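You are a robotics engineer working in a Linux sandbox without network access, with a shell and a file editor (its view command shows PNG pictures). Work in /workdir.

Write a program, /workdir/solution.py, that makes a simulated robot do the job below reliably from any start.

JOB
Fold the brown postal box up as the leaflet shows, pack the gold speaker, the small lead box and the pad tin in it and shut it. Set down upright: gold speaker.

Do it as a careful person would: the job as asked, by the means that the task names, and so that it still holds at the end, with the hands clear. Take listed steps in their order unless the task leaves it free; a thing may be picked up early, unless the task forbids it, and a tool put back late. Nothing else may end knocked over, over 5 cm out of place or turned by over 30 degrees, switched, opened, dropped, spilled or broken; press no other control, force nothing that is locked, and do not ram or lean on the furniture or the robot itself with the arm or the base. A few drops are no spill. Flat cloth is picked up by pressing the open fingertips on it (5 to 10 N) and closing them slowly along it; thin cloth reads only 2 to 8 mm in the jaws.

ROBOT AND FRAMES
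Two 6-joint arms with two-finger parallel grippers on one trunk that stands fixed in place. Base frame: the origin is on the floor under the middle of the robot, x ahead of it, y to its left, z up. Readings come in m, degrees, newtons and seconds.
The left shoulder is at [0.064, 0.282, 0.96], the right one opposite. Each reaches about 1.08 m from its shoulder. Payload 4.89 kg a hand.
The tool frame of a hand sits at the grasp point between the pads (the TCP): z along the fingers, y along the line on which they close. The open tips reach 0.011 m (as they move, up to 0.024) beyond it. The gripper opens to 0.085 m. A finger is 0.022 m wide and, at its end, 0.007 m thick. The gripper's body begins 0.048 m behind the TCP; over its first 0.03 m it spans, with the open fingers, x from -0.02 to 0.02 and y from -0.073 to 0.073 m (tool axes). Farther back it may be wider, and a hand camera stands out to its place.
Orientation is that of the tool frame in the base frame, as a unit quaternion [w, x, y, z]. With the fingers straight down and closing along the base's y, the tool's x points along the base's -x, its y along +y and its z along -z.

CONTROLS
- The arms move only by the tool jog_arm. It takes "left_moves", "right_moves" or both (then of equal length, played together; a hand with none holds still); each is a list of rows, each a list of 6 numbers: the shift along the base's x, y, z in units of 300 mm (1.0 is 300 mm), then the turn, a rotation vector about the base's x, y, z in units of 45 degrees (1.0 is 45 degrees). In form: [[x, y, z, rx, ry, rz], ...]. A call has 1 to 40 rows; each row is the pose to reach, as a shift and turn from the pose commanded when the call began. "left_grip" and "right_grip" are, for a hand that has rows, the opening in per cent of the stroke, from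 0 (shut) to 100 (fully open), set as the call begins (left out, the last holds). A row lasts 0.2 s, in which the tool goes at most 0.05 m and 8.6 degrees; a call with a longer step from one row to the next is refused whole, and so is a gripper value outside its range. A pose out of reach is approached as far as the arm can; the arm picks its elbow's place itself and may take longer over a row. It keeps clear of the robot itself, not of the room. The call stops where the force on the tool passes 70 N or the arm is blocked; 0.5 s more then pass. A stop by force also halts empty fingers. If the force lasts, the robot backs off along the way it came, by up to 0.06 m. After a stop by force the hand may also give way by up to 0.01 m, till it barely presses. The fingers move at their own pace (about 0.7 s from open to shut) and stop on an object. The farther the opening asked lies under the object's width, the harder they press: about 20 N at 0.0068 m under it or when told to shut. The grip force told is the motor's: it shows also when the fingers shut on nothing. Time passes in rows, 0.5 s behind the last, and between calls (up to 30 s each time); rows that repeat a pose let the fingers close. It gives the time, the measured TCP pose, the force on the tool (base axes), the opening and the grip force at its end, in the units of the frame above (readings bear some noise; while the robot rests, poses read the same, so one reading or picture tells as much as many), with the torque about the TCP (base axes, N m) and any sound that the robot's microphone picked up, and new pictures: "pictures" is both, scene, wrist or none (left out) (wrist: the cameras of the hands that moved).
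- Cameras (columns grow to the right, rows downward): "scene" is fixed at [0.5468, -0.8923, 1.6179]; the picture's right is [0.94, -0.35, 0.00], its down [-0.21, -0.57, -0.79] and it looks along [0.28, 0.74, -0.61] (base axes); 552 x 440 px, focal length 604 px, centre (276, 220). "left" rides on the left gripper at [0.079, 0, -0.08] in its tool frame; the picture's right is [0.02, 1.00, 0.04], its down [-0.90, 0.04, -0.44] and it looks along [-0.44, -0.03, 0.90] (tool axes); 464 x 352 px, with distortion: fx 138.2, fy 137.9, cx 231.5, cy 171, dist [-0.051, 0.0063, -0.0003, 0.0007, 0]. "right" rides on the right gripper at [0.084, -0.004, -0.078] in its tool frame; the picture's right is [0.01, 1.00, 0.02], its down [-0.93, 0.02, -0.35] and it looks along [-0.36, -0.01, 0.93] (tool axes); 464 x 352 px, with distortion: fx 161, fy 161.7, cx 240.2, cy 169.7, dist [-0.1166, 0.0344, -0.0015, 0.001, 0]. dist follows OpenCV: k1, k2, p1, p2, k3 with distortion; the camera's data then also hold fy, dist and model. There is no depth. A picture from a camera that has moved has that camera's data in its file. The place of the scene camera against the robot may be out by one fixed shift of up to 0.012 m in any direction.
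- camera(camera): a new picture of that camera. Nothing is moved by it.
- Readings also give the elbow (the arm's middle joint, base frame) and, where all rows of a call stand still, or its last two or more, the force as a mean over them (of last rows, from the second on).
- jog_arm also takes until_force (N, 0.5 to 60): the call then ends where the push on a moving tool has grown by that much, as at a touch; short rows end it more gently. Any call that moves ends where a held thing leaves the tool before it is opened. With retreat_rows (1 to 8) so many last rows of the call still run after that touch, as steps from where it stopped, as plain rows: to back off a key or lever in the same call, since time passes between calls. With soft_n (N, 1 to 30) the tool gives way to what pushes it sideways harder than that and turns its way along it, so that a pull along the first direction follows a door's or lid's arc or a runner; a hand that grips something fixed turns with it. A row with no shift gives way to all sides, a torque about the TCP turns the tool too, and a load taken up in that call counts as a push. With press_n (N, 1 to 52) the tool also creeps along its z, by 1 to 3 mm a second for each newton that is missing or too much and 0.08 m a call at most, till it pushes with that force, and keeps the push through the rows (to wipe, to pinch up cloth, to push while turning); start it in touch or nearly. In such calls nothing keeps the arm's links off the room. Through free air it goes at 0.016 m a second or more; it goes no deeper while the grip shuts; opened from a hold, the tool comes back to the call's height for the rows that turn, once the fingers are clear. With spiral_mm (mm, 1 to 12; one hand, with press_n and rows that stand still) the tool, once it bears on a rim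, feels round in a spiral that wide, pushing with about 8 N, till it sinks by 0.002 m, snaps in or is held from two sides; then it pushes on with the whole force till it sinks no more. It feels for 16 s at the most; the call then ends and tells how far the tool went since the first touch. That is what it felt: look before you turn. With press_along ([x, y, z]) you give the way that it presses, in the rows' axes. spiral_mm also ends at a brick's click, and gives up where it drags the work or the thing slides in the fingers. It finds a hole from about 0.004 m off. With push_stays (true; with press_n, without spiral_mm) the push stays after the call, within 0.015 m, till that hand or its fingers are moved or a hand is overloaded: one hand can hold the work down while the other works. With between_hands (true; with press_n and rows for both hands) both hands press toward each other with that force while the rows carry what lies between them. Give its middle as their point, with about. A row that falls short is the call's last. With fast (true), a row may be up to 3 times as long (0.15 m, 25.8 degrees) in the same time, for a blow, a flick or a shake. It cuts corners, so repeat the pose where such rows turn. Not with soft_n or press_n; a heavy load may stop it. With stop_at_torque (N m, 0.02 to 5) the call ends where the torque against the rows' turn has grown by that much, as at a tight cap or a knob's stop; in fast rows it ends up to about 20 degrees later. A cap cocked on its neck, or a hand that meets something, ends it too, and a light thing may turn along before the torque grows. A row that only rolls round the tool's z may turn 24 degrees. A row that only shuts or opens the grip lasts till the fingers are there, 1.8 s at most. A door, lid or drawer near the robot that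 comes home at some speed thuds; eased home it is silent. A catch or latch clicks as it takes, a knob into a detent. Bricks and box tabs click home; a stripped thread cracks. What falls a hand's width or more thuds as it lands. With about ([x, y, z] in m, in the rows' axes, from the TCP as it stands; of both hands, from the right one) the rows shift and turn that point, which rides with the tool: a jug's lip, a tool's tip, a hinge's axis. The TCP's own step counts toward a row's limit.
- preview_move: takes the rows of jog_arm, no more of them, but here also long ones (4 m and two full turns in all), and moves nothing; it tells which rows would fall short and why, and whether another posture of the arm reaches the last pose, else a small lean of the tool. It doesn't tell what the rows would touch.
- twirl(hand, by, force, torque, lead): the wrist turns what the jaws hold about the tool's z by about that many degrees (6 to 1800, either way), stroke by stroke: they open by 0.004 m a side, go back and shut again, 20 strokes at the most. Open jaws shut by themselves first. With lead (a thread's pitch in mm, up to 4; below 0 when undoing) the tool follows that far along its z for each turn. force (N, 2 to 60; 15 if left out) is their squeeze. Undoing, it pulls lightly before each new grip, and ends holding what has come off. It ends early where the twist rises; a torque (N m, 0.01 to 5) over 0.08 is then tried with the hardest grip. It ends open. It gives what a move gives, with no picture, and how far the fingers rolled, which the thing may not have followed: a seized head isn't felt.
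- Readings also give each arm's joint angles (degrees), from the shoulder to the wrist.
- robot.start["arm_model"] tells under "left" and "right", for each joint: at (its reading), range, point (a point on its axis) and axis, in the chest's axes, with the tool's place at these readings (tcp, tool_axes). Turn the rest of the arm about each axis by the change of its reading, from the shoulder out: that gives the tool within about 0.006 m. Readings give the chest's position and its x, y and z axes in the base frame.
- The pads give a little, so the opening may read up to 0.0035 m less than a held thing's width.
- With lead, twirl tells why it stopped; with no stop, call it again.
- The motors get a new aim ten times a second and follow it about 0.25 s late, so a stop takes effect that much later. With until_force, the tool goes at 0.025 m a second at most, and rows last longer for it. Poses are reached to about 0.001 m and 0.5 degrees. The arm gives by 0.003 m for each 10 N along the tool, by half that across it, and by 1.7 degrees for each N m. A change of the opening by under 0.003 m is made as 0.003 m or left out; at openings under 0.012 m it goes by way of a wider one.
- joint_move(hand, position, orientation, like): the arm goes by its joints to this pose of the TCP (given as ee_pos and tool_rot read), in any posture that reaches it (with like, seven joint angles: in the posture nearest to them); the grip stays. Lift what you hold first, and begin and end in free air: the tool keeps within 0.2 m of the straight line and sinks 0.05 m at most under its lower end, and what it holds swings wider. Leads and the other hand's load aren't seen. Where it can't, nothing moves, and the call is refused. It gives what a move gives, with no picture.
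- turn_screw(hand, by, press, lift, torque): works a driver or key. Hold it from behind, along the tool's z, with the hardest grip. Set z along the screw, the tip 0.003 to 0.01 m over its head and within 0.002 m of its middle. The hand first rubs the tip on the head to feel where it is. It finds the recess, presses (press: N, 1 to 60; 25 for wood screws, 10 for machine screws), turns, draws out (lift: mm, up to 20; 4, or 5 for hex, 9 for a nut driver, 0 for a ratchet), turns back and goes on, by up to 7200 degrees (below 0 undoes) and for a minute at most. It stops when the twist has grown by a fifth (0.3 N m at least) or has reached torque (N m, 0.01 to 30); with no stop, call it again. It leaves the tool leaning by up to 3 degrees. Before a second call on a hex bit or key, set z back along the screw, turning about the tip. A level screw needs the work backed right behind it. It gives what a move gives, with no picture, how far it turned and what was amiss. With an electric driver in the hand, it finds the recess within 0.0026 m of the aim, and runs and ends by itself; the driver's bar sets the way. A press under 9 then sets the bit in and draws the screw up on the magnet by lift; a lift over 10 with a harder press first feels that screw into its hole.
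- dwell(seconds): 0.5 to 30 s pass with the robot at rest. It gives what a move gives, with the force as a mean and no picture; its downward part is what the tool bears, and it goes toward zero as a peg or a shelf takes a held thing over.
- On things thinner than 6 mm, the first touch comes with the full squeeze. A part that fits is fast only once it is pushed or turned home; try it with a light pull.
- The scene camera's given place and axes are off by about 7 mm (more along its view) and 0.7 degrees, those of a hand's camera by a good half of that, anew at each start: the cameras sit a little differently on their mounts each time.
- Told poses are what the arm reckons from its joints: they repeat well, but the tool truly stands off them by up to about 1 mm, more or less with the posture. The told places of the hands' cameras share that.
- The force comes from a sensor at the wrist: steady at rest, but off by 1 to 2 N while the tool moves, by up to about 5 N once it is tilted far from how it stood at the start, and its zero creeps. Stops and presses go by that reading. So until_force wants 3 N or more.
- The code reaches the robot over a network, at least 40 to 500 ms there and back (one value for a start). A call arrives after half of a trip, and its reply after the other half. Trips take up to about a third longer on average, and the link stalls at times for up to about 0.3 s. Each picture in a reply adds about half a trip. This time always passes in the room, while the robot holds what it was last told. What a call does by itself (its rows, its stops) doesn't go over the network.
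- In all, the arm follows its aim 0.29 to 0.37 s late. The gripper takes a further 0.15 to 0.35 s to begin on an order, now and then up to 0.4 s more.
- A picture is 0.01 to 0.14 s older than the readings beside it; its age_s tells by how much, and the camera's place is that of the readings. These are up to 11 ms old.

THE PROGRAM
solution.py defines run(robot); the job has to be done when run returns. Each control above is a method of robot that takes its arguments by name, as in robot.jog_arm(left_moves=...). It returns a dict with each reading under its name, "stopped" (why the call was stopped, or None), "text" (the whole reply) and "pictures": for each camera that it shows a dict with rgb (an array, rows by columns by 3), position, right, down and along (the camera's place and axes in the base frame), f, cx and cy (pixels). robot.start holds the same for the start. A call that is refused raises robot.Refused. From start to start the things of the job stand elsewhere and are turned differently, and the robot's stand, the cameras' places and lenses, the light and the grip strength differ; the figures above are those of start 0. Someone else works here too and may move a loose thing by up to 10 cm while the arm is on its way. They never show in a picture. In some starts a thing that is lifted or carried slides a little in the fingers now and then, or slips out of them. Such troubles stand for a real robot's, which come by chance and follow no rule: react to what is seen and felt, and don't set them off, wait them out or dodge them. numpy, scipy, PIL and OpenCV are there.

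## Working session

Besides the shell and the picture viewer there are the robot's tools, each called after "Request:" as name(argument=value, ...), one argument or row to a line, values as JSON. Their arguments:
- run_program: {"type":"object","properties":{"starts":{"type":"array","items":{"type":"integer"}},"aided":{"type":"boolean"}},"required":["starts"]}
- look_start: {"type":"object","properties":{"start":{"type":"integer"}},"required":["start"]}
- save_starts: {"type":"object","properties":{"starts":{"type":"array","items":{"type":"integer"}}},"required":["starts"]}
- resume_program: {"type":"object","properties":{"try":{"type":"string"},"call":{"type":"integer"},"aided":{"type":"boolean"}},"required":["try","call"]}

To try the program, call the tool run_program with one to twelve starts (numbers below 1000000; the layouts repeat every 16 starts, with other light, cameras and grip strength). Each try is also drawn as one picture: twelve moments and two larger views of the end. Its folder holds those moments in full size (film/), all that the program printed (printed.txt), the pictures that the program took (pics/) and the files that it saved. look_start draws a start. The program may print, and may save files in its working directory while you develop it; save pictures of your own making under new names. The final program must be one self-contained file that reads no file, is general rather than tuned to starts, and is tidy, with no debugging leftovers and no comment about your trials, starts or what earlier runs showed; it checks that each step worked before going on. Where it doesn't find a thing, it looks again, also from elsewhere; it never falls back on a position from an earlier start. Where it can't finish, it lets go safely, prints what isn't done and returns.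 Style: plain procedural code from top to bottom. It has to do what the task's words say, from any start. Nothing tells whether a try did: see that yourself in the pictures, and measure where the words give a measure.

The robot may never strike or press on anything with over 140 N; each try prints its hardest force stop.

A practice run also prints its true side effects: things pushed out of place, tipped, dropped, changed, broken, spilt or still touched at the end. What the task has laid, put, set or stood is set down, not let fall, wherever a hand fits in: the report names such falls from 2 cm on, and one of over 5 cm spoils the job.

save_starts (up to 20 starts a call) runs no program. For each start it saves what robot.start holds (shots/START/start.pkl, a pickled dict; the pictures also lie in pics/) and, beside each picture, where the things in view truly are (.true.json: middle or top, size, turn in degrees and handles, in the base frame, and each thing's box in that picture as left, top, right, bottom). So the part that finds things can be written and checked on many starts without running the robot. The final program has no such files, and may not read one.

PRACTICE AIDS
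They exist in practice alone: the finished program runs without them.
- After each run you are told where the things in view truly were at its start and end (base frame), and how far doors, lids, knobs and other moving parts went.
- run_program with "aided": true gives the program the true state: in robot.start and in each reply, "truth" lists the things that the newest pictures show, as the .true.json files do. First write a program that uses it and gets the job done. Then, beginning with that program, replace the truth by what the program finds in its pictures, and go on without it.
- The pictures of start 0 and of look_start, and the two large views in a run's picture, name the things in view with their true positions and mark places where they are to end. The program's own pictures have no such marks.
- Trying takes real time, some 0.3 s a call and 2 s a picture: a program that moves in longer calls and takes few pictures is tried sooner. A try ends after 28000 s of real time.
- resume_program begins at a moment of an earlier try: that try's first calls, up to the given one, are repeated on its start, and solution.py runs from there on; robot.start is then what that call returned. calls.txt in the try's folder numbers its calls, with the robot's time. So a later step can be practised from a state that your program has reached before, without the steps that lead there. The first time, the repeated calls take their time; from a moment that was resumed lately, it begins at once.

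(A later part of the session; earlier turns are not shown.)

```bash
cd /workdir && sed -n 800,1175p dev/final.py
```

```text
    def pose(angle, gap, lead=11):
        return (hinge @ turn("z", end * (90 + side * angle)) @ shift(job.H - 17, 0, 0)
                @ fingers(gap, 90 - 90 * side + end * side * lead * abs(cos(angle))))
    travel(job, "left", pose(-20, 56, 0), 56)
    move(job, "left", [pose(-15, 8)], 8, speed=20, rest=2)
    move(job, "left", [pose(a, 8) for a in np.linspace(-15, 157, 26)], rest=2)
    move(job, "left", [pose(a, 8, 0) for a in np.linspace(150, 85, 10)])
    move(job, "left", [pose(85, 3, 0)], 0, rest=4)
    caught = opening(job, "left") > 1.5
    move(job, "left", [pose(82, 8, 0)], 18, rest=3)
    return caught


def turn_ears_in(job):
    """Turns the back ears in, then the front ears, and sets the side walls upright again."""
    for end, y, lean in (1, 20 - job.W / 2, 32), (-1, 12 - job.W / 2 - 2 * job.H, 25):
        sides = [side for side in (end, -end) if job.folds["ear", side, end] < 45]
        if (sides or end < 0) and not hold_down(job, "right", y, lean):
            return False
        if end < 0 and locate(job, [look_down(job, "left", 0, 60, 160, 180)]) > 12:
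            return False
        for side in sides:
            if not (fold_ear(job, side, end) or fold_ear(job, side, end)):
                return False
            job.folds["ear", side, end] = 81
    for side in 1, -1:
        push_over(job, side_frame(job, side), 90 * side, job.H, 95, begin=55)
        job.folds["side", side] = 85
    job.sounds = ""
    return True


def roll_front(job, x=20):
    """Raises the front wall and rolls the inner wall over the ears; tells whether both end pinched together."""
    H = job.H
    frame = crease_frame(job, x, -job.W / 2, -90)
    if not lift_edge(job, "right", frame @ shift(H + 3, 0, 0), 90, H + 3, 47, shrink=1):
        return False
    lift_edge(job, "right", frame, 90, 2 * H + 6, 70, flat=False, shrink=5)

    def pose(wall, bend, lean, reach, gap):
        point = front_point(job, wall, bend, H) - polar(H - reach, max(wall + bend, 90 - lean))
        back = np.interp(wall + bend + lean, [150, 190], [6.5, 0])
        return frame @ shift(*point) @ turn("y", lean) @ shift(gap / 2 + back, 0, 0) @ fingers(gap, 90)
    start = shift(*6 * frame[:3, 0]) @ pose(13, 0, 3, H - 16, 0)
    move(job, "right", [up(start, 90)], 0, rest=4)
    keys = np.array([(14, 0, 3), (55, 0, 25), (84, 15, 30), (91, 40, 35), (88, 68, 38), (76, 90, 40)])
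    keys = np.vstack([np.linspace(a, b, 5)[:-1] for a, b in zip(keys, keys[1:])] + [keys[-1:]])
    move(job, "right", [start] + [pose(*key, 42, 0) for key in keys[1:5]], speed=70)
    move(job, "right", [pose(*keys[4], 42, 58)], 58, speed=40, rest=1)
    move(job, "right", [pose(*key, 42, 58) for key in keys[5:]], speed=70)
    for wall, bend, lean, reach in (81, 100, 32, 37), (85, 114, 22, 33), (88, 132, 10, 32), (90, 150, 2, 34), (90, 167, 0, 39):
        if np.linalg.norm(force(job, "right")) > 45:
            return False
        if force(job, "right")[2] > 15:
            move(job, "right", [job.aim["right"]], opening(job, "right") + 6, rest=2)
        gap = (CARD / 2 + 42 * cos(wall) - front_point(job, wall, bend, reach)[0]) / cos(lean)
        move(job, "right", [pose(wall, bend, lean, reach, gap)], gap, speed=50)
    pinch = pose(90, 180, 0, 40, 10)
    for _ in range(8):
        move(job, "right", [pinch], 0, speed=30, rest=5)
        if opening(job, "right") < 11:
            return opening(job, "right") > 7.5
        pinch, gap = pose(90, 180, 0, H - 12, 10), min(45, opening(job, "right") + 15)
        move(job, "right", [job.aim["right"]], gap, rest=2)
        move(job, "right", [shift(*(5 - gap / 2) * frame[:3, 0]) @ pinch], speed=30, rest=1)
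    return False


def seat_tabs(job):
    """Presses the rolled wall's tabs into their slots: first with the wall pinched, to line them up, then with it loose."""
    pose = front_rim(job, 22 - job.L / 2) @ shift(0, 1, 0) @ turn("z", -35) @ turn("y", -32) @ shift(5, 0, 0) @ fingers(0, 90)
    pinch = up(wall_grip(job), min(0, (measured(job, "right") - wall_grip(job))[2, 3]))
    travel(job, "left", up(pose, 12), 0)
    for _ in range(3):
        move(job, "right", [pinch], 0, rest=4)
        press(job, "left", DOWN, 50, 20, 42)
        move(job, "right", [pinch], 14, rest=4)
        move(job, "left", [up(job.aim["left"], (force(job, "left")[2] - 60) / 3)], speed=30, rest=3)
        move(job, "left", [up(pose, 12)], speed=60, rest=1)
        if "click" in job.sounds:
            return True
    return False


def lock_front(job):
    """Rolls the front wall over the ears and presses it home till its tabs click."""
    if "click" not in job.sounds:
        if not hold_down(job, "left", job.W / 2 - 15, 38):
            return False
        if locate(job, [look_down(job, "right", 0, -110, 150, 0)]) > 12:
            return False
        rolled = roll_front(job)
        if not (rolled and seat_tabs(job)):
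            return False
    job.folds.update(front=90, top=90, inner=90)
    return True


def take_front(job):
    """Lowers the front wall if the box is tipped, and leaves the open right fingers astride it."""
    path = []
    for tipped in np.linspace(58, 0, 13):
        back, _, height = polar(job.W - 8, 180 - tipped) + polar(job.H + CARD, 90 - tipped)
        path.append(job.box @ shift(20, job.W / 2 + back, height) @ turn("x", min(tipped, 12)) @ shift(0, -42.5, -18) @ fingers(85, 0))
    travel(job, "right", path[0], 85, height=180)
    move(job, "right", path, speed=70)
    for gap in 55, 30, 10:
        move(job, "right", [front_rim(job, 20) @ shift(0, 5 - gap / 2, -30) @ fingers(gap, 0)], gap, speed=30, rest=1)
    move(job, "right", [wall_grip(job)], speed=30)
    move(job, "right", [wall_grip(job)], 0, rest=4)
    caught = 7 < opening(job, "right") < 12
    move(job, "right", [wall_grip(job)], 40, rest=4)
    return caught


def draw_near(job):
    """Holds the box by its front wall and slides it to the right, as far as the right hand needs that to reach the lid."""
    move(job, "right", [wall_grip(job)], 0, rest=4)
    ahead = [[x, -job.W / 2 - y, 0] for x, y in ((-job.L / 2, 10), (20, 62), (job.L / 2, 10))]
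    while (spare_reach("right", job.box @ shift(0, job.W / 2 + job.H + 20, 0) @ turn("x", 25) @ fingers(0, 180)) < 35
           and read_map(job.clearance, transform(job.box, ahead)).min() > 20):
        job.box = shift(0, -5, 0) @ job.box
    move(job, "right", [wall_grip(job), up(wall_grip(job), -4)], speed=100)


def raise_back(job):
    """Pinches the lid's flap and swings lid and back wall up, pulled taut so that only the back crease bends."""
    frame = crease_frame(job, -55, job.W / 2, 90)
    span = job.H + job.lid
    if job.folds.get("flap", 0) < 8 and not lift_edge(job, "left", frame @ shift(span, 0, 0), 90, job.flap, 60, shrink=1):
        return False
    job.folds["flap"] = 16

    def pose(radius, angle, lean=45, gap=3):
        crease = frame @ shift(*polar(radius, angle)) @ shift(0, 0, CARD / 2)
        return crease @ turn("y", lean) @ shift(0, 0, job.flap - 22) @ fingers(gap, 90)
    move(job, "left", [up(pose(span + 45, 0, gap=40), 50)], 40)
    move(job, "left", [pose(span + 45, 0, gap=40), pose(span, 0, gap=40)], speed=70)
    move(job, "left", [pose(span, 0)], 0, rest=6)
    if opening(job, "left") < 1.5:
        return False
    press(job, "left", frame[:3, 0], 5, 4, 14)
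    radius = span + (job.aim["left"] - pose(span, 0))[:3, 3] @ frame[:3, 0]
    move(job, "left", [pose(radius, a, np.interp(a, [35, 97], [45, 10])) for a in np.linspace(0, 97, 20)], speed=100, rest=2)
    back = [pose(radius, a, np.interp(a, [35, 97], [0, 10])) for a in np.linspace(97, 40, 12)]
    move(job, "left", back + [pose(span, 36, 0), pose(span, 36, 25)], speed=100)
    move(job, "left", [job.aim["left"]], 85, rest=4)
    move(job, "left", [job.aim["left"] @ shift(0, 0, -50), shift(*150 * frame[:3, 0]) @ up(job.aim["left"], 40)])
    return True


def crease_back(job):
    """Folds the back wall up while the right hand holds the box."""
    if distance(job.aim["right"], wall_grip(job)) > 25 and not take_front(job):
        return False
    draw_near(job)
    return raise_back(job) and read_fold(job, look_down(job, "left", 30, 350, 170, 180), "back", 30) > 12


def fold_lid_edges(job):
    """Holds the lid flat on the table and folds its wings and its flap up."""
    travel(job, "left", above_box(job, "left", 30, 350, 170))
    move(job, "right", [job.aim["right"]], 40, rest=4)
    job.folds.update(back=30, tipped=30, lid=0)
    if not (hold_down(job, "right", job.W / 2 + job.H + 20, 25, raised=60) and locate(job, [photograph(job, "left")]) < 12):
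        return False
    for side in -1, 1:
        frame = crease_frame(job, side * (job.L / 2 - 5), job.W / 2 + job.H + 0.67 * job.lid, 90 - 90 * side)
        if not fold_panel(job, ("wing", side), frame, 90 * side, job.flap, 177, 6, -14 * side):
            return False
    return fold_panel(job, "flap", crease_frame(job, -45, job.W / 2 + job.H + job.lid, 90), 90, job.flap, 103, 30)


def stand_box(job):
    """Lowers the box, which tips while its lid is held down, back onto its floor."""
    travel(job, "left", above_box(job, "left", 0, 290, 260), 85)
    take_front(job)
    view = look_down(job, "right", 60, 0, 170, 180)
    if locate(job, [photograph(job, "left"), view]) > 15 or job.folds["tipped"] > 12:
        return False
    del job.folds["tipped"]
    return True


# Packing

def find_items(job, name):
    """Looks over the table for an item; gives the feet of all items seen with it."""
    edge = -read_map(job.depth, np.zeros((1, 3)))[0]
    for x, y in [(edge + depth, y) for depth in (220, 360, 100) for y in (-150, -330, 30, 200)]:
        travel(job, "right", lookout("right", [x + 30, min(y, job.box[1, 3]), job.box[2, 3] + 190]), 85, rest=1)
        view = photograph(job, "right")
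        feet = {other: spot_item(job, view, other, [x, y], 230) for other in ITEMS}
        if feet[name] is not None:
            return {other: foot for other, foot in feet.items() if foot is not None}
    return {}


def choose_grip(job, name, feet):
    """The grip on an item that is within reach and keeps the fingers off its neighbours: foot, hold, width and lean."""
    item, options = ITEMS[name], []
    for angle, askew in product(range(0, 360, 90), range(-40, 50, 10) if item.round else (-10, 0, 10)):
        foot, width = feet[name] @ turn("z", angle + askew), item.widths[angle % 180 == 0]
        corners = transform(foot, [[x, y * (width / 2 + 24), 0] for x in (-12, 12) for y in (-1, -0.6, 0.6, 1)])
        room = min([45] + [np.linalg.norm(corners - feet[other][:3, 3], axis=1).min() for other in feet if other != name])
        if wall_room(job, foot[:3, 3]) > 0:
            room = min(room, 25 + wall_room(job, corners).min())
        for lean in 0, 8, 16, 24:
            hold = shift(0, 0, item.hold + 8 + 9 * sin(lean)) @ turn("y", -lean) @ shift(0, 0, -8) @ fingers(width, 0)
            roll = abs(wrist_roll("right", foot @ hold))
            score = (room + 3 * min(15, spare_reach("right", up(foot @ hold, 70))) - 0.2 * lean - 0.3 * width
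                     - 0.02 * roll - 10 * max(0, roll - 164) - 3 * abs(askew) * (not item.round))
            options.append((score, foot, hold, width, lean))
    return max(options, key=lambda option: option[0])[1:]


def pick(job, name, feet):
    """Takes hold of an item; gives the hand's pose against the item's foot and the hand's lean, or None."""
    for x, y in (-40, 0), (-5, 0), (-30, 45), (-30, -45):
        foot, hold, width, lean = choose_grip(job, name, feet)
        travel(job, "right", within_reach("right", foot @ shift(x, y, 70) @ hold), 85, rest=1)
        seen = spot_item(job, photograph(job, "right"), name, foot[:3, 3], 70)
        if seen is not None:
            feet[name] = seen
            if np.linalg.norm((seen - foot)[:3, 3]) < 15:
                break
    else:
        return None
    foot, hold, width, lean = choose_grip(job, name, feet)
    travel(job, "right", up(foot @ hold, 65 - ITEMS[name].hold), width + 22, height=60, rest=1)
    if not move(job, "right", [foot @ hold], until_force=8):
        return None
    for gap in np.arange(width + 1, width - 9, -3.1) if ITEMS[name].frail else [0]:
        move(job, "right", [foot @ hold], gap, rest=5)
        if job.reply["right_grip_force"] > 12:
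            break
    if abs(opening(job, "right") - width) < 8:
        return hold, lean
    move(job, "right", [foot @ hold], width + 22, rest=4)
    return None


def set_down(job, pose):
    """Lowers the item in the right hand till it bears, and lets go of it unless it meets something far above the pose."""
    if opening(job, "right") > 15 and move(job, "right", [up(pose, 8)], until_force=6):
        press(job, "right", DOWN, 3.5, 7, 18)
    if opening(job, "right") < 15 or measured(job, "right")[2, 3] > pose[2, 3] + 22:
        return False
    job.picked_at = None
    move(job, "right", [up(job.aim["right"], 1)], opening(job, "right") + 8, rest=4)
    move(job, "right", [up(pose, job.H + 15)], speed=100)
    return True


def place(job, name, hold, lean):
    """Carries the item in the right hand to its place in the box, sets it down and looks whether it stands there."""
    x, y = {"gold speaker": (job.L / 2 - 44, -3), "small lead box": (44 - job.L / 2, 0), "pad tin": (0, job.W / 2 - 42)}[name]
    slot = shift(x, y, CARD) @ turn("z", 0 if lean and x >= 0 else 180) @ hold
    job.picked_at = job.aim["right"]
    for _ in range(3):
        travel(job, "right", up(job.box @ slot, job.H + 20), height=job.H + 25 + ITEMS[name].hold, rest=1)
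        if locate(job, [photograph(job, hand) for hand in HANDS]) < 5:
            break
    if not set_down(job, job.box @ slot):
        return False
    target = transform(job.box, [x, y, 0])
    for aside in (-40, 0), (-5, 0), (-30, 30):
        move(job, "right", [within_reach("right", up(job.box @ slot, job.H + 40) @ shift(*aside, 0))], 85, rest=2)
        foot = spot_item(job, photograph(job, "right"), name, target, 70)
        if foot is not None:
            return np.linalg.norm(foot[:2, 3] - target[:2]) < 12
    return False


def pack(job, name):
    """Finds an item, picks it up and sets it into the box."""
    travel(job, "left", above_box(job, "left", 0, 290, 260))
    feet = find_items(job, name)
    grip = feet and pick(job, name, feet)
    return bool(grip) and place(job, name, *grip)


# Shutting

def hold_rim(job):
    """Holds the box down by the outer edge of its front wall."""
    pose = front_rim(job, -55) @ shift(0, -4.8, 0) @ turn("x", 33) @ shift(0, 1, 0) @ fingers(0, 270)
    travel(job, "right", up(pose, 10), 0, rest=2)
    return press(job, "right", DOWN, 18, 16, 28)


def lid_pusher(job, angle, reach):
    """Pose of the shut left fingers against the outside of the lid, this far from its crease."""
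    lean = min(50, 175 - angle)
    point = lid_point(job, angle, job.lid) + polar(CARD / 2, angle - 90) - polar(job.lid - reach, max(angle, 50))
    return crease_frame(job, 0, job.W / 2, 90) @ shift(*point) @ turn("y", lean) @ shift(11, 0, 0) @ fingers(0, 0)


def flap_pusher(job, angle, flap):
    """Pose of the shut right fingers against the outside of the flap."""
    point = lid_point(job, angle, job.lid) + polar(job.flap - 16, angle + flap) + polar(CARD / 2, angle + flap - 90)
    return crease_frame(job, 0, job.W / 2, 90) @ shift(*point) @ turn("y", -10) @ shift(-11, 0, 0) @ fingers(0, 180)


def shut_lid(job, bent=110, lever=42):
    """Swings the lid over, pushing near its crease so that the back wall rises first, and tucks the flap in."""
    start = lid_pusher(job, 20, job.lid - 22)
    travel(job, "left", shift(*70 * job.box[:3, 1]) @ start, 0, height=200)
    path = [lid_pusher(job, a, np.interp(a, [49, 61, 90, 148], [job.lid - 22, 30, 30, lever])) for a in range(25, 149, 3)]
    move(job, "left", [start] + path, speed=100)
    start = flap_pusher(job, 143, 35)
    off_rim = [job.aim["right"] @ shift(0, 0, -20), job.aim["right"] @ shift(25, 0, -30)]
    move(job, "right", off_rim + [shift(*-25 * job.box[:3, 1]) @ start, start], speed=60)
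    move(job, "right", [flap_pusher(job, 143, f) for f in np.linspace(40, bent, 10)], speed=60, rest=1)
    give = {hand: shift(*(job.aim[hand] - measured(job, hand))[:3, 3]) for hand in HANDS}
    angles = np.linspace(143, 162, 8)
    move_hands(job, {"left": [give["left"] @ lid_pusher(job, a + 3, lever) for a in angles],
                     "right": [give["right"] @ flap_pusher(job, a, bent) for a in angles]}, speed=60, rest=1)
    move(job, "right", [shift(*-15 * job.box[:3, 1]) @ job.aim["right"], job.aim["right"] @ shift(40, 0, -50)], speed=60)
    move(job, "left", [lid_pusher(job, a, lever) for a in np.linspace(169, 184, 7)], speed=40, rest=10)
    move(job, "left", [up(job.aim["left"], 30)], speed=30)


def close_box(job):
    """Shuts the lid, and looks whether it stays shut with the hands clear."""
    if not (hold_rim(job) and locate(job, [look_down(job, "left", 0, 290, 260, 180), photograph(job, "right")]) < 8):
        return False
    shut_lid(job)
    job.folds.update(back=88, lid=92, flap=88)
    views = stand_back(job)
    if read_fold(job, views[0], "lid", 92) > 84 and read_fold(job, views[0], "back", 88) > 70:
        return True
    job.folds.update(back=45, lid=45, flap=55)
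    return False


# The job

def let_go(job):
    """Puts back an item that is still in the hand, frees the fingers and finds the box again."""
    if job.picked_at is not None and opening(job, "right") > 15 and job.reply["right_grip_force"] > 2:
        travel(job, "right", up(job.picked_at, 40), height=120)
        set_down(job, job.picked_at)
    job.picked_at = None
    move_hands(job, {hand: [measured(job, hand)] for hand in HANDS},
               {hand: opening(job, hand) + 15 for hand in HANDS if opening(job, hand) > 1.5}, speed=40, rest=4)
    move_hands(job, {hand: [within_reach(hand, job.aim[hand] @ shift(0, 0, -80))] for hand in HANDS}, speed=100)
    locate(job, stand_back(job))


def attempt(job, action, *details):
    """Runs an action, and counts a move that is stopped or refused as its failure."""
    try:
        return action(job, *details)
    except (RuntimeError, job.robot.Refused) as trouble:
        print("A move was cut short:", trouble)
        return False


def run(robot):
    job = SimpleNamespace(robot=robot, reply=robot.start, sounds="", folds={}, creased=set(), white={}, picked_at=None,
                          box=shift(580, 170, 750), mount=dict.fromkeys(HANDS, np.zeros(6)))
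    job.aim = {hand: measured(job, hand) for hand in HANDS}
    set_size(job, 200, 130, 61)
    steps = [("find the flat box", find_blank), ("lay it ready", lay_ready), ("raise the sides", raise_sides),
             ("turn the ears in", turn_ears_in), ("roll and lock the front wall", lock_front),
             ("raise the back wall", crease_back), ("fold the lid's wings and flap", fold_lid_edges),
             ("stand the box on its floor", stand_box), *(("pack the " + name, pack, name) for name in ITEMS),
             ("shut the lid", close_box)]
    for number, (_, *step) in enumerate(steps):
        for _ in range(4):
            if attempt(job, *step):
                break
            attempt(job, let_go)
```

```bash
cd /workdir && tail -8 dev/final.py; ls runs/054_start107 runs/054_start107/film; sed -n 120,175p runs/054_start107/calls.txt | cut -c1-260; cat runs/054_start107/printed.txt; cat dev/p.py
```

```text
    for number, (_, *step) in enumerate(steps):
        for _ in range(4):
            if attempt(job, *step):
                break
            attempt(job, let_go)
        else:
            print("Not done:", ", ".join(name for name, *_ in steps[number:]))
            return
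runs/054_start107:
calls.txt
film
film.png
pics
printed.txt
solution.py

runs/054_start107/film:
00_0s.png
01_28s.png
02_57s.png
03_86s.png
04_114s.png
05_144s.png
06_186s.png
07_237s.png
08_297s.png
09_375s.png
10_466s.png
11_570s.png
120 272.3 s jog_arm
121 278.9 s jog_arm
122 280.8 s jog_arm
123 282.3 s jog_arm
124 286.1 s jog_arm
125 287.2 s jog_arm
126 288.9 s jog_arm
127 289.8 s jog_arm
128 291.6 s jog_arm
129 297.1 s jog_arm
130 297.2 s camera
131 299.7 s jog_arm
132 301.2 s jog_arm
133 302.4 s jog_arm
134 303.9 s jog_arm
135 305.2 s jog_arm
136 306.6 s jog_arm
137 309.9 s jog_arm
138 311.4 s jog_arm
139 313.3 s jog_arm
140 318.7 s jog_arm
141 321.0 s jog_arm
142 322.9 s jog_arm
143 326.8 s jog_arm
144 328.5 s jog_arm
145 333.2 s jog_arm
146 334.8 s jog_arm
147 336.8 s jog_arm
148 338.0 s jog_arm
149 339.5 s jog_arm
150 341.1 s jog_arm
151 343.0 s jog_arm
152 344.9 s jog_arm
153 346.8 s jog_arm
154 349.2 s jog_arm
155 355.6 s jog_arm
156 355.7 s camera
157 355.8 s camera
158 359.0 s jog_arm
159 360.1 s jog_arm
160 361.9 s jog_arm
161 362.8 s jog_arm
162 368.3 s jog_arm
163 368.4 s camera
164 371.0 s jog_arm
165 372.5 s jog_arm
166 373.6 s jog_arm
167 375.1 s jog_arm
168 376.5 s jog_arm
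169 377.8 s jog_arm
170 379.1 s jog_arm
171 382.4 s jog_arm
172 384.0 s jog_arm
173 385.9 s jog_arm
174 391.2 s jog_arm
175 393.7 s jog_arm
Not done: roll and lock the front wall, raise the back wall, fold the lid's wings and flap, stand the box on its floor, pack the gold speaker, pack the small lead box, pack the pad tin, shut the lid
"""p.py cols scale run:call[:x0,y0,x1,y1] ... : pictures by camera call number (or fN for film)"""
import sys,cv2,numpy as np,glob,os
cols=int(sys.argv[1]); sc=float(sys.argv[2]); ims=[]; run=None
for a in sys.argv[3:]:
    a=a.split(':')
    if '_' in a[0]: r=a.pop(0).split('_'); run=f'/workdir/runs/{int(r[0]):03d}_start{r[1]}'
    n=a[0]
    if n[0]=='f': f=glob.glob(f'{run}/film/{int(n[1:]):02d}_*.png')[0]; lab=os.path.basename(f)[:-4]
    else:
        cams=[int(l.split()[0]) for l in open(run+'/calls.txt') if l.strip().endswith('camera')]; P=[p for p in sorted(glob.glob(run+'/pics/*.png')) if '/000_' not in p]
        cams=cams[len(cams)-len(P):]; k=min(range(len(cams)),key=lambda k:abs(cams[k]-int(n))); f=P[k]; lab=f'call{cams[k]} '+os.path.basename(f)[:-4]
    im=cv2.imread(f)
    if a[1:]: x0,y0,x1,y1=map(int,a[1].split(',')); im=im[y0:y1,x0:x1]
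    im=cv2.resize(im,(int(464*sc),int(352*sc)),interpolation=cv2.INTER_CUBIC if sc*464>im.shape[1] else cv2.INTER_AREA); cv2.putText(im,run[23:]+' '+lab,(3,14),0,.45,(0,0,255)); ims.append(im)
while len(ims)%cols: ims.append(ims[0]*0)
cv2.imwrite('/workdir/tmp/a.png',np.vstack([np.hstack(ims[k:k+cols]) for k in range(0,len(ims),cols)]))
```

View /workdir/runs/054_start107/film.png

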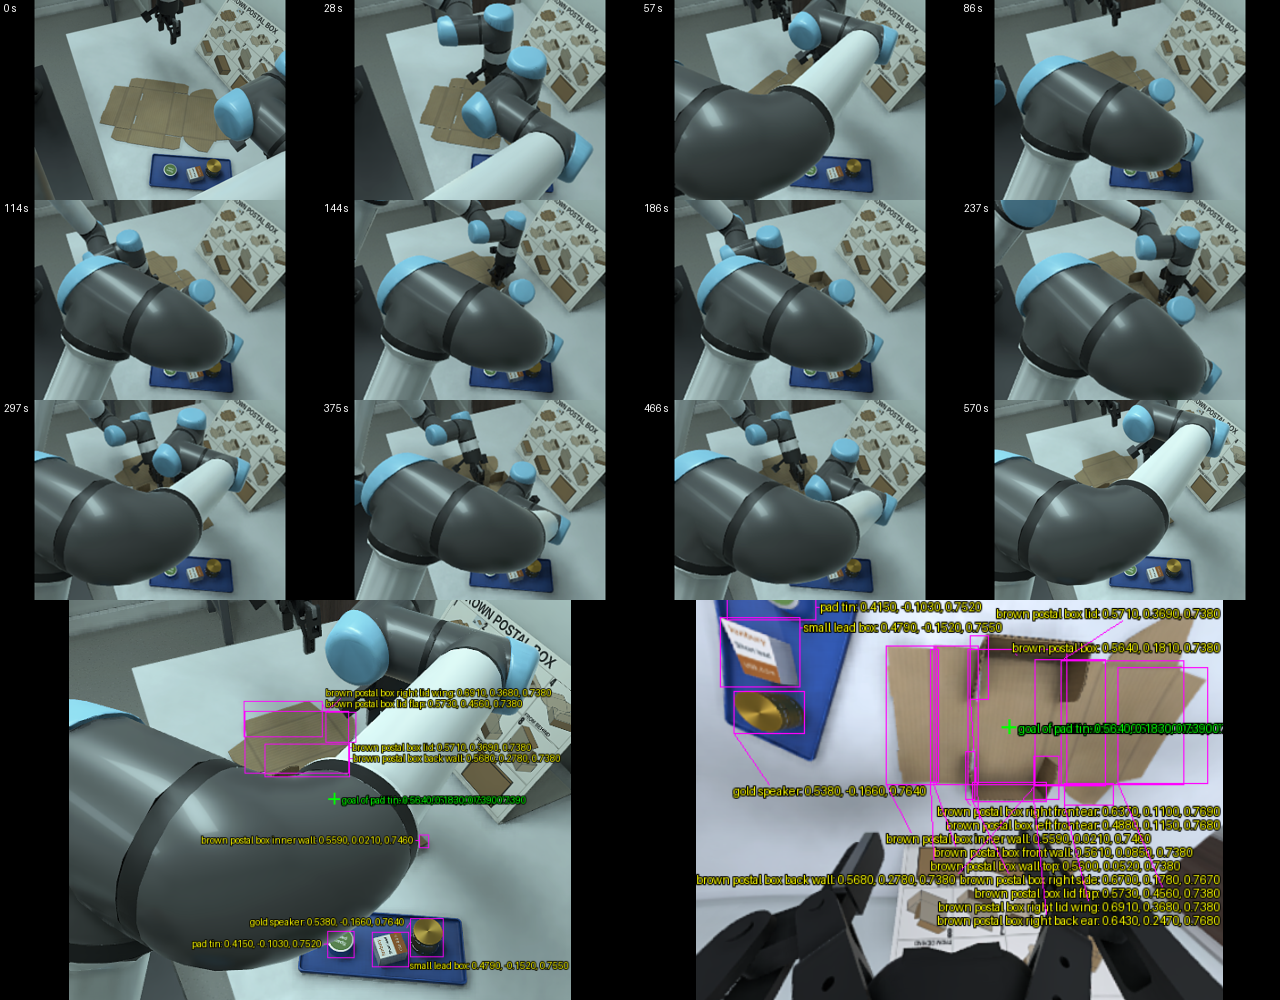

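View /workdir/runs/054_start103/film.png

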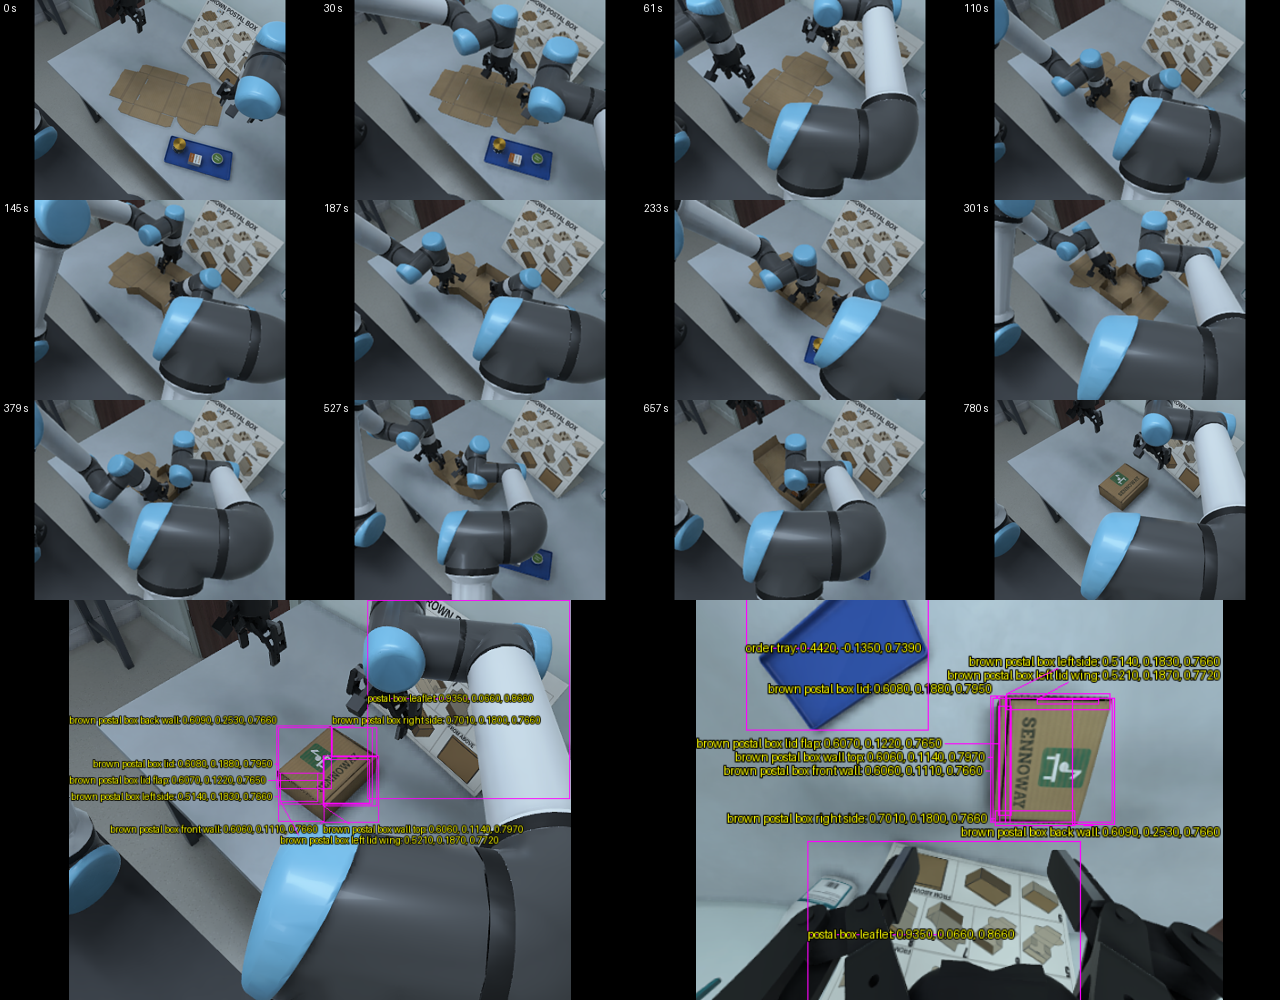

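```bash
cd /workdir && cat dev/b.py; ls dev; cat dev/harness.py 2>/dev/null; cat dev/l.py
```

```text
"""b.py [stop] [run step] : dev build;  b.py f : final build"""
import sys,pickle,base64,glob,py_compile
a=sys.argv[1:]; s=open('/workdir/dev/final.py').read(); st=None
if a==['f']: open('/workdir/solution.py','w').write(s); py_compile.compile('/workdir/solution.py',doraise=True); sys.exit()
k='    for number, (_, *step) in enumerate(steps):'; assert k in s
s=s.replace(k,'    steps = dev_steps(job, steps)\n'+k)
k='    return job.box is not start'; assert k in s
s=s.replace(k,'    job.score = score\n'+k)+open('/workdir/dev/aid.py').read()
if len(a)>1:
    raw=open(f'/workdir/runs/{a[1]}/state{a[2]}.pkl','rb').read(); k,n,d=pickle.loads(raw); print('resume',a[1],'call',n)
    import numpy as np,zlib
    st=base64.b64encode(zlib.compress(pickle.dumps((k,n,{**d,'depth':np.int16(d['depth']),'clearance':np.int16(d['clearance'])}))))
s=s.replace('pickle.loads(base64.b64decode(_STATE))',"pickle.loads(__import__('zlib').decompress(base64.b64decode(_STATE)))")
open('/workdir/solution.py','w').write(s+f'_STOP = {a[0] if a else 99}\n_STATE = {st}\n'); py_compile.compile('/workdir/solution.py',doraise=True)
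aid.py
arm.py
b.py
b.sh
core_v1.py
e1.py
e2.py
e3.py
e4.py
ed.py
final.py
l.py
l.sh
lib0.py
lint.py
m.py
maps.py
o.sh
p.py
see_v1.py
sim.py
steps_v1.py
steps_v2.py
sub.py
t.py
v.py
vis.py
"""l.py run[_startN] [from_step [to_step]] [s]: compact log; s = summary only"""
import sys,re,glob
a=[x for x in sys.argv[2:] if x.isdigit()]; lo=int(a[0]) if a else 0; hi=int(a[1]) if len(a)>1 else 99; brief='s' in sys.argv
for d in sorted(glob.glob(f'/workdir/runs/{sys.argv[1]}'+('' if 'start' in sys.argv[1] else '_*'))):
    last={}; lb=None; out='\n##### '+d.split('/')[-1]; k=0; prev=''
    for l in open(d+'/log.txt'):
        l=l.rstrip(); add=''
        if l.startswith('=='): k=int(l.split()[1]); add='\n'+l; prev=''
        elif l.startswith('#'): add=' #'+l[2:].replace('search_box','S').replace('fit_box','F').replace('read_fold','R').replace('spot_item','I').replace('locate ','d').replace('gold speaker','G').replace('small lead box','B').replace('pad tin','T').replace("'",'')
        elif ' None ' in l or l.endswith('None'):
            m=re.search(r'box (\[.*?\] \S+)',l); s=''
            if m and m[1]!=lb: lb=m[1]; s+=' '+re.sub(' 0$','',lb)
            for n,v in re.findall(r' ([a-z]+)(-?\d+)(?= |$)',l):
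                if abs(int(v)-last.get(n,0))>1: last[n]=int(v); s+=f' {n}{v}'
            add=' >'+s if s else ''
        else:
            w=l.split(); odd=re.search('stopped|short|heard|reach|REFUSED|left the',l); big=max([abs(int(v)) for f in re.findall(r'[LRlr] \[([-0-9,]*)\]',l) for v in f.split(',')]+[0])
            if odd or big>42 or not brief and (w[1]!='travel' or re.search(r'[LR] \[[-0-9,]*([6-9]|\d\d)',l)):
                t=l if 'h' in sys.argv[2:] else re.sub(r' [lr] \[[-0-9,]*\]','',l); t=re.sub(r'stopped in row.*held thing left.*','LEFT',t).replace('the commanded pose is now the measured one','')
                add=('; '+' '.join(t.split()[3:]) if w[1]==prev and not odd else '\n'+t); prev=w[1]
        if lo<=k<=hi: out+=add
    print(out)
```

```bash
cd /workdir && cat dev/aid.py; python3 dev/l.py 055 4 4 h | cut -c1-900
```

```text
# ---- dev harness ----
import sys as _sys
_H = [61, 63, 59.5, 58.5, 64.5, 63.5, 59.5, 62.5, 60, 58.5, 59, 58, 59.5, 61, 59, 63.5]
_SHORT = {'front wall': 'f', 'wall top': 't', 'inner wall': 'i', 'back wall': 'b', 'lid': 'l', 'left side': 'ns', 'right side': 'rs', 'left front ear': 'nfe', 'left back ear': 'nbe',
          'right front ear': 'rfe', 'right back ear': 'rbe', 'left lid wing': 'nw', 'right lid wing': 'rw'}
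def log(*a):
    with open('log.txt', 'a') as f: f.write(' '.join(str(x) for x in a) + '\n')
class Spy:
    def __init__(s, robot):
        s.r = robot; s.start = robot.start; s.Refused = robot.Refused; s.n = 0; s.T = {}; s.note(robot.start); s.job = None
    def note(s, r):
        t = r.get('truth') or []
        d = {x['name'].replace('brown postal box', '').strip() or 'box': x for x in t}
        s.T.update(d); return d
    def __getattr__(s, name):
        def call(**k):
            f = _sys._getframe(1); names = []
            while f and f.f_code.co_name != 'run': names.append(f.f_code.co_name); f = f.f_back
            names = [n for n in names if n not in ('move', 'move_hands', 'jog')]
            try: r = getattr(s.r, name)(**k)
            except s.Refused as e:
                log('REFUSED', name, names[:2], e); raise
            s.n += 1; out = [s.n, (names or ['run'])[0], r.get('time_s')]
            if name != 'camera' and 'left_ee_pos' in r:
                for h in HANDS:
                    F = np.round(r[h + '_wrist_force']).astype(int).tolist()
                    if h + '_moves' in k or np.abs(F).max() > 2:
                        e = 1000 * np.array(r[h + '_ee_pos']) - s.job.aim[h][:3, 3] if s.job else np.zeros(3)
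                        out += [h[0].upper() if h + '_moves' in k else h[0], str(F).replace(' ', '') if np.abs(F).max() > 1 else '', 'e' + str(np.round(e).astype(int).tolist()).replace(' ', '') if np.abs(e).max() > 1.5 and h + '_moves' in k else '', f"o{r[h + '_opening'] * 1000:.1f}" + (f"g{r[h + '_grip_force']:.0f}" if r[h + '_grip_force'] > 1 and r[h + '_opening'] > .001 else '') if h + '_grip' in k else '']
                out += [l[:160] for l in r['text'].split('\n') if l.strip() and not l.startswith(('left_', 'right_', 'chest', 'time_s', 'left joints', 'right joints', 'stops so far'))]
            if r.get('pictures'):
                d = s.note(r); b = d.get('box')
                if b: out += ['box', _err(s.job), b['tilt']]
                out += [f"{_SHORT.get(n, n)}{v['now']:.0f}" for n, v in d.items() if abs(v.get('now', 0)) > 1.5]
            log(*[o for o in out if o != '']); return r
        return call
def peek(job, cam='left'):
    return job.robot.camera(camera=cam)
def _err(job):
    b = job.robot.T.get('box')
    if not b or not hasattr(job, 'box'): return '[]'
    return '[%.0f,%.0f,%.0f,%.1f]' % (*(job.box[:3, 3] + [0, 0, 1.5] - 1000 * np.array(b['centre'])), heading(job.box) - b['yaw'])
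def _wrap(name, show):
    f = globals()[name]
    def g(job, *a, **k):
        r = f(job, *a, **k); log('#', name, show(job, r, *a)); return r
    globals()[name] = g
def _item(job, r, view, name, *a):
    t = job.robot.T.get(name)
    if r is None or t is None: return f'{name} {r if r is None else r[:3, 3].round()}'
    return f"{name} {(r[:2, 3] - 1000 * np.array(t['centre'][:2])).round()} {(heading(r) - t['yaw'] + 180) % 360 - 180:.0f}"
_wrap('fit_box', lambda job, r, *a: f'{r} {_err(job)} ' + (f'{job.L:.1f} {job.W:.1f} {job.H:.1f}' if len(a[0]) > 3 else ','.join('%.0f' % job.folds[v] for v in (a[1] if len(a) > 1 else []))))
_wrap('search_box', lambda job, r, *a: f'{job.score:.2f}')
_wrap('locate', lambda job, r, *a: f'{r:.0f}')
_wrap('read_fold', lambda job, r, *a: f'{a[1]} {r}')
_wrap('spot_item', _item)
def dev_steps(job, steps):
    import pickle, base64
    job.robot = Spy(job.robot); job.robot.job = job; first = 0
    if _STATE:
        first, job.robot.n, state = pickle.loads(base64.b64decode(_STATE)); vars(job).update(state)
        if 'left_ee_pos' not in job.reply: job.reply = job.robot.dwell(seconds=.5)
    seen = set()
    def wrapped(k, name, f, *a):
        def g(job):
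            log('==', k, name, 'call', job.robot.n, 'AGAIN' * (k in seen))
            if k not in seen: pickle.dump((k, job.robot.n, {a: b for a, b in vars(job).items() if a not in ('robot', 'reply')}), open(f'state{k}.pkl', 'wb'))
            seen.add(k)
            return k >= _STOP or f(job, *a)
        return name, g
    return [wrapped(k, *s) for k, s in enumerate(steps)][first:_STOP + 1]

##### 055_start107
== 4 roll and lock the front wall call 119
122 hold_down 282.9 L r [3,-2,32]
123 press 284.6 L [-10,-1,30] e[0,1,10] r [4,-2,30]
124 hold_down 285.5 L [6,0,27] e[4,1,10] r [3,-2,31] > [-3,-1,-1,0.7] ns87 rs86 nfe81 rfe83 #F 172 [-0,-1,-1,-0.1] 78,81,88,82,85,87 #S 0.67 #d4
129 press 296.9 l [1,-1,28] R [-2,-2,9] e[0,0,3]
130 lift_edge 298.0 l [1,-1,28] R [-2,-3,6]
131 press 299.6 l [1,-1,28] R [0,-3,5]; l [0,1,28] R [0,-9,6] e[1,-3,0]
133 lift_edge 304.2 l [-1,6,28] R [-1,-12,6] e[1,-4,0]; l [-1,5,28] R; l [-1,5,29] R [0,-2,2]; l [-1,4,28] R [0,-2,2]; l [-1,4,28] R
138 roll_front 317.4 l [0,3,28] R o0.0; l [0,3,28] R [-1,-2,0] e[1,0,-2]; l [-1,3,28] R o57.9; l [0,3,28] R [0,1,7]; l [0,2,28] R [0,0,5] o48.3g2; l [0,2,28] R [1,1,6] o40.3g2
144 roll_front 333.5 l [-1,1,4] R [-1,0,5] e[1,2,3] o33.3g2 LEFT; L [0,3,32] e[3,2,10] r [1,0,3]; l [-1,3,32] R [1,3,5] o33.6g2; l [0,2,32] R [0,2,7] o25.3g2; l [0,2,31] R [0,4,11] e[1,2,4] o20.3g4; l [1,0,32] R [-1,12,16] e[1,5,7] o20.0g20; l [0,0,32] R [0,1,2] e[0,5,8] o35.5; l [0,0,32] R [0,0,2]; l [0,-1,32] R [-1,4,2] o9.1g23
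155 seat_tabs 355.2 R [-1,0,5] o9.1g23
156 press 356.9 L [-3,2,23] e[0,0,8] r [2,0,3]
157 press 358.4 L [-7,3,51] e[0,1,19] r [4,1,0] heard: click, click
158 seat_tabs 360.4 l [-5,2,49] R e[0,-1,-2] o14.4; L [-5,2,58] e[0,1,22]; L
```

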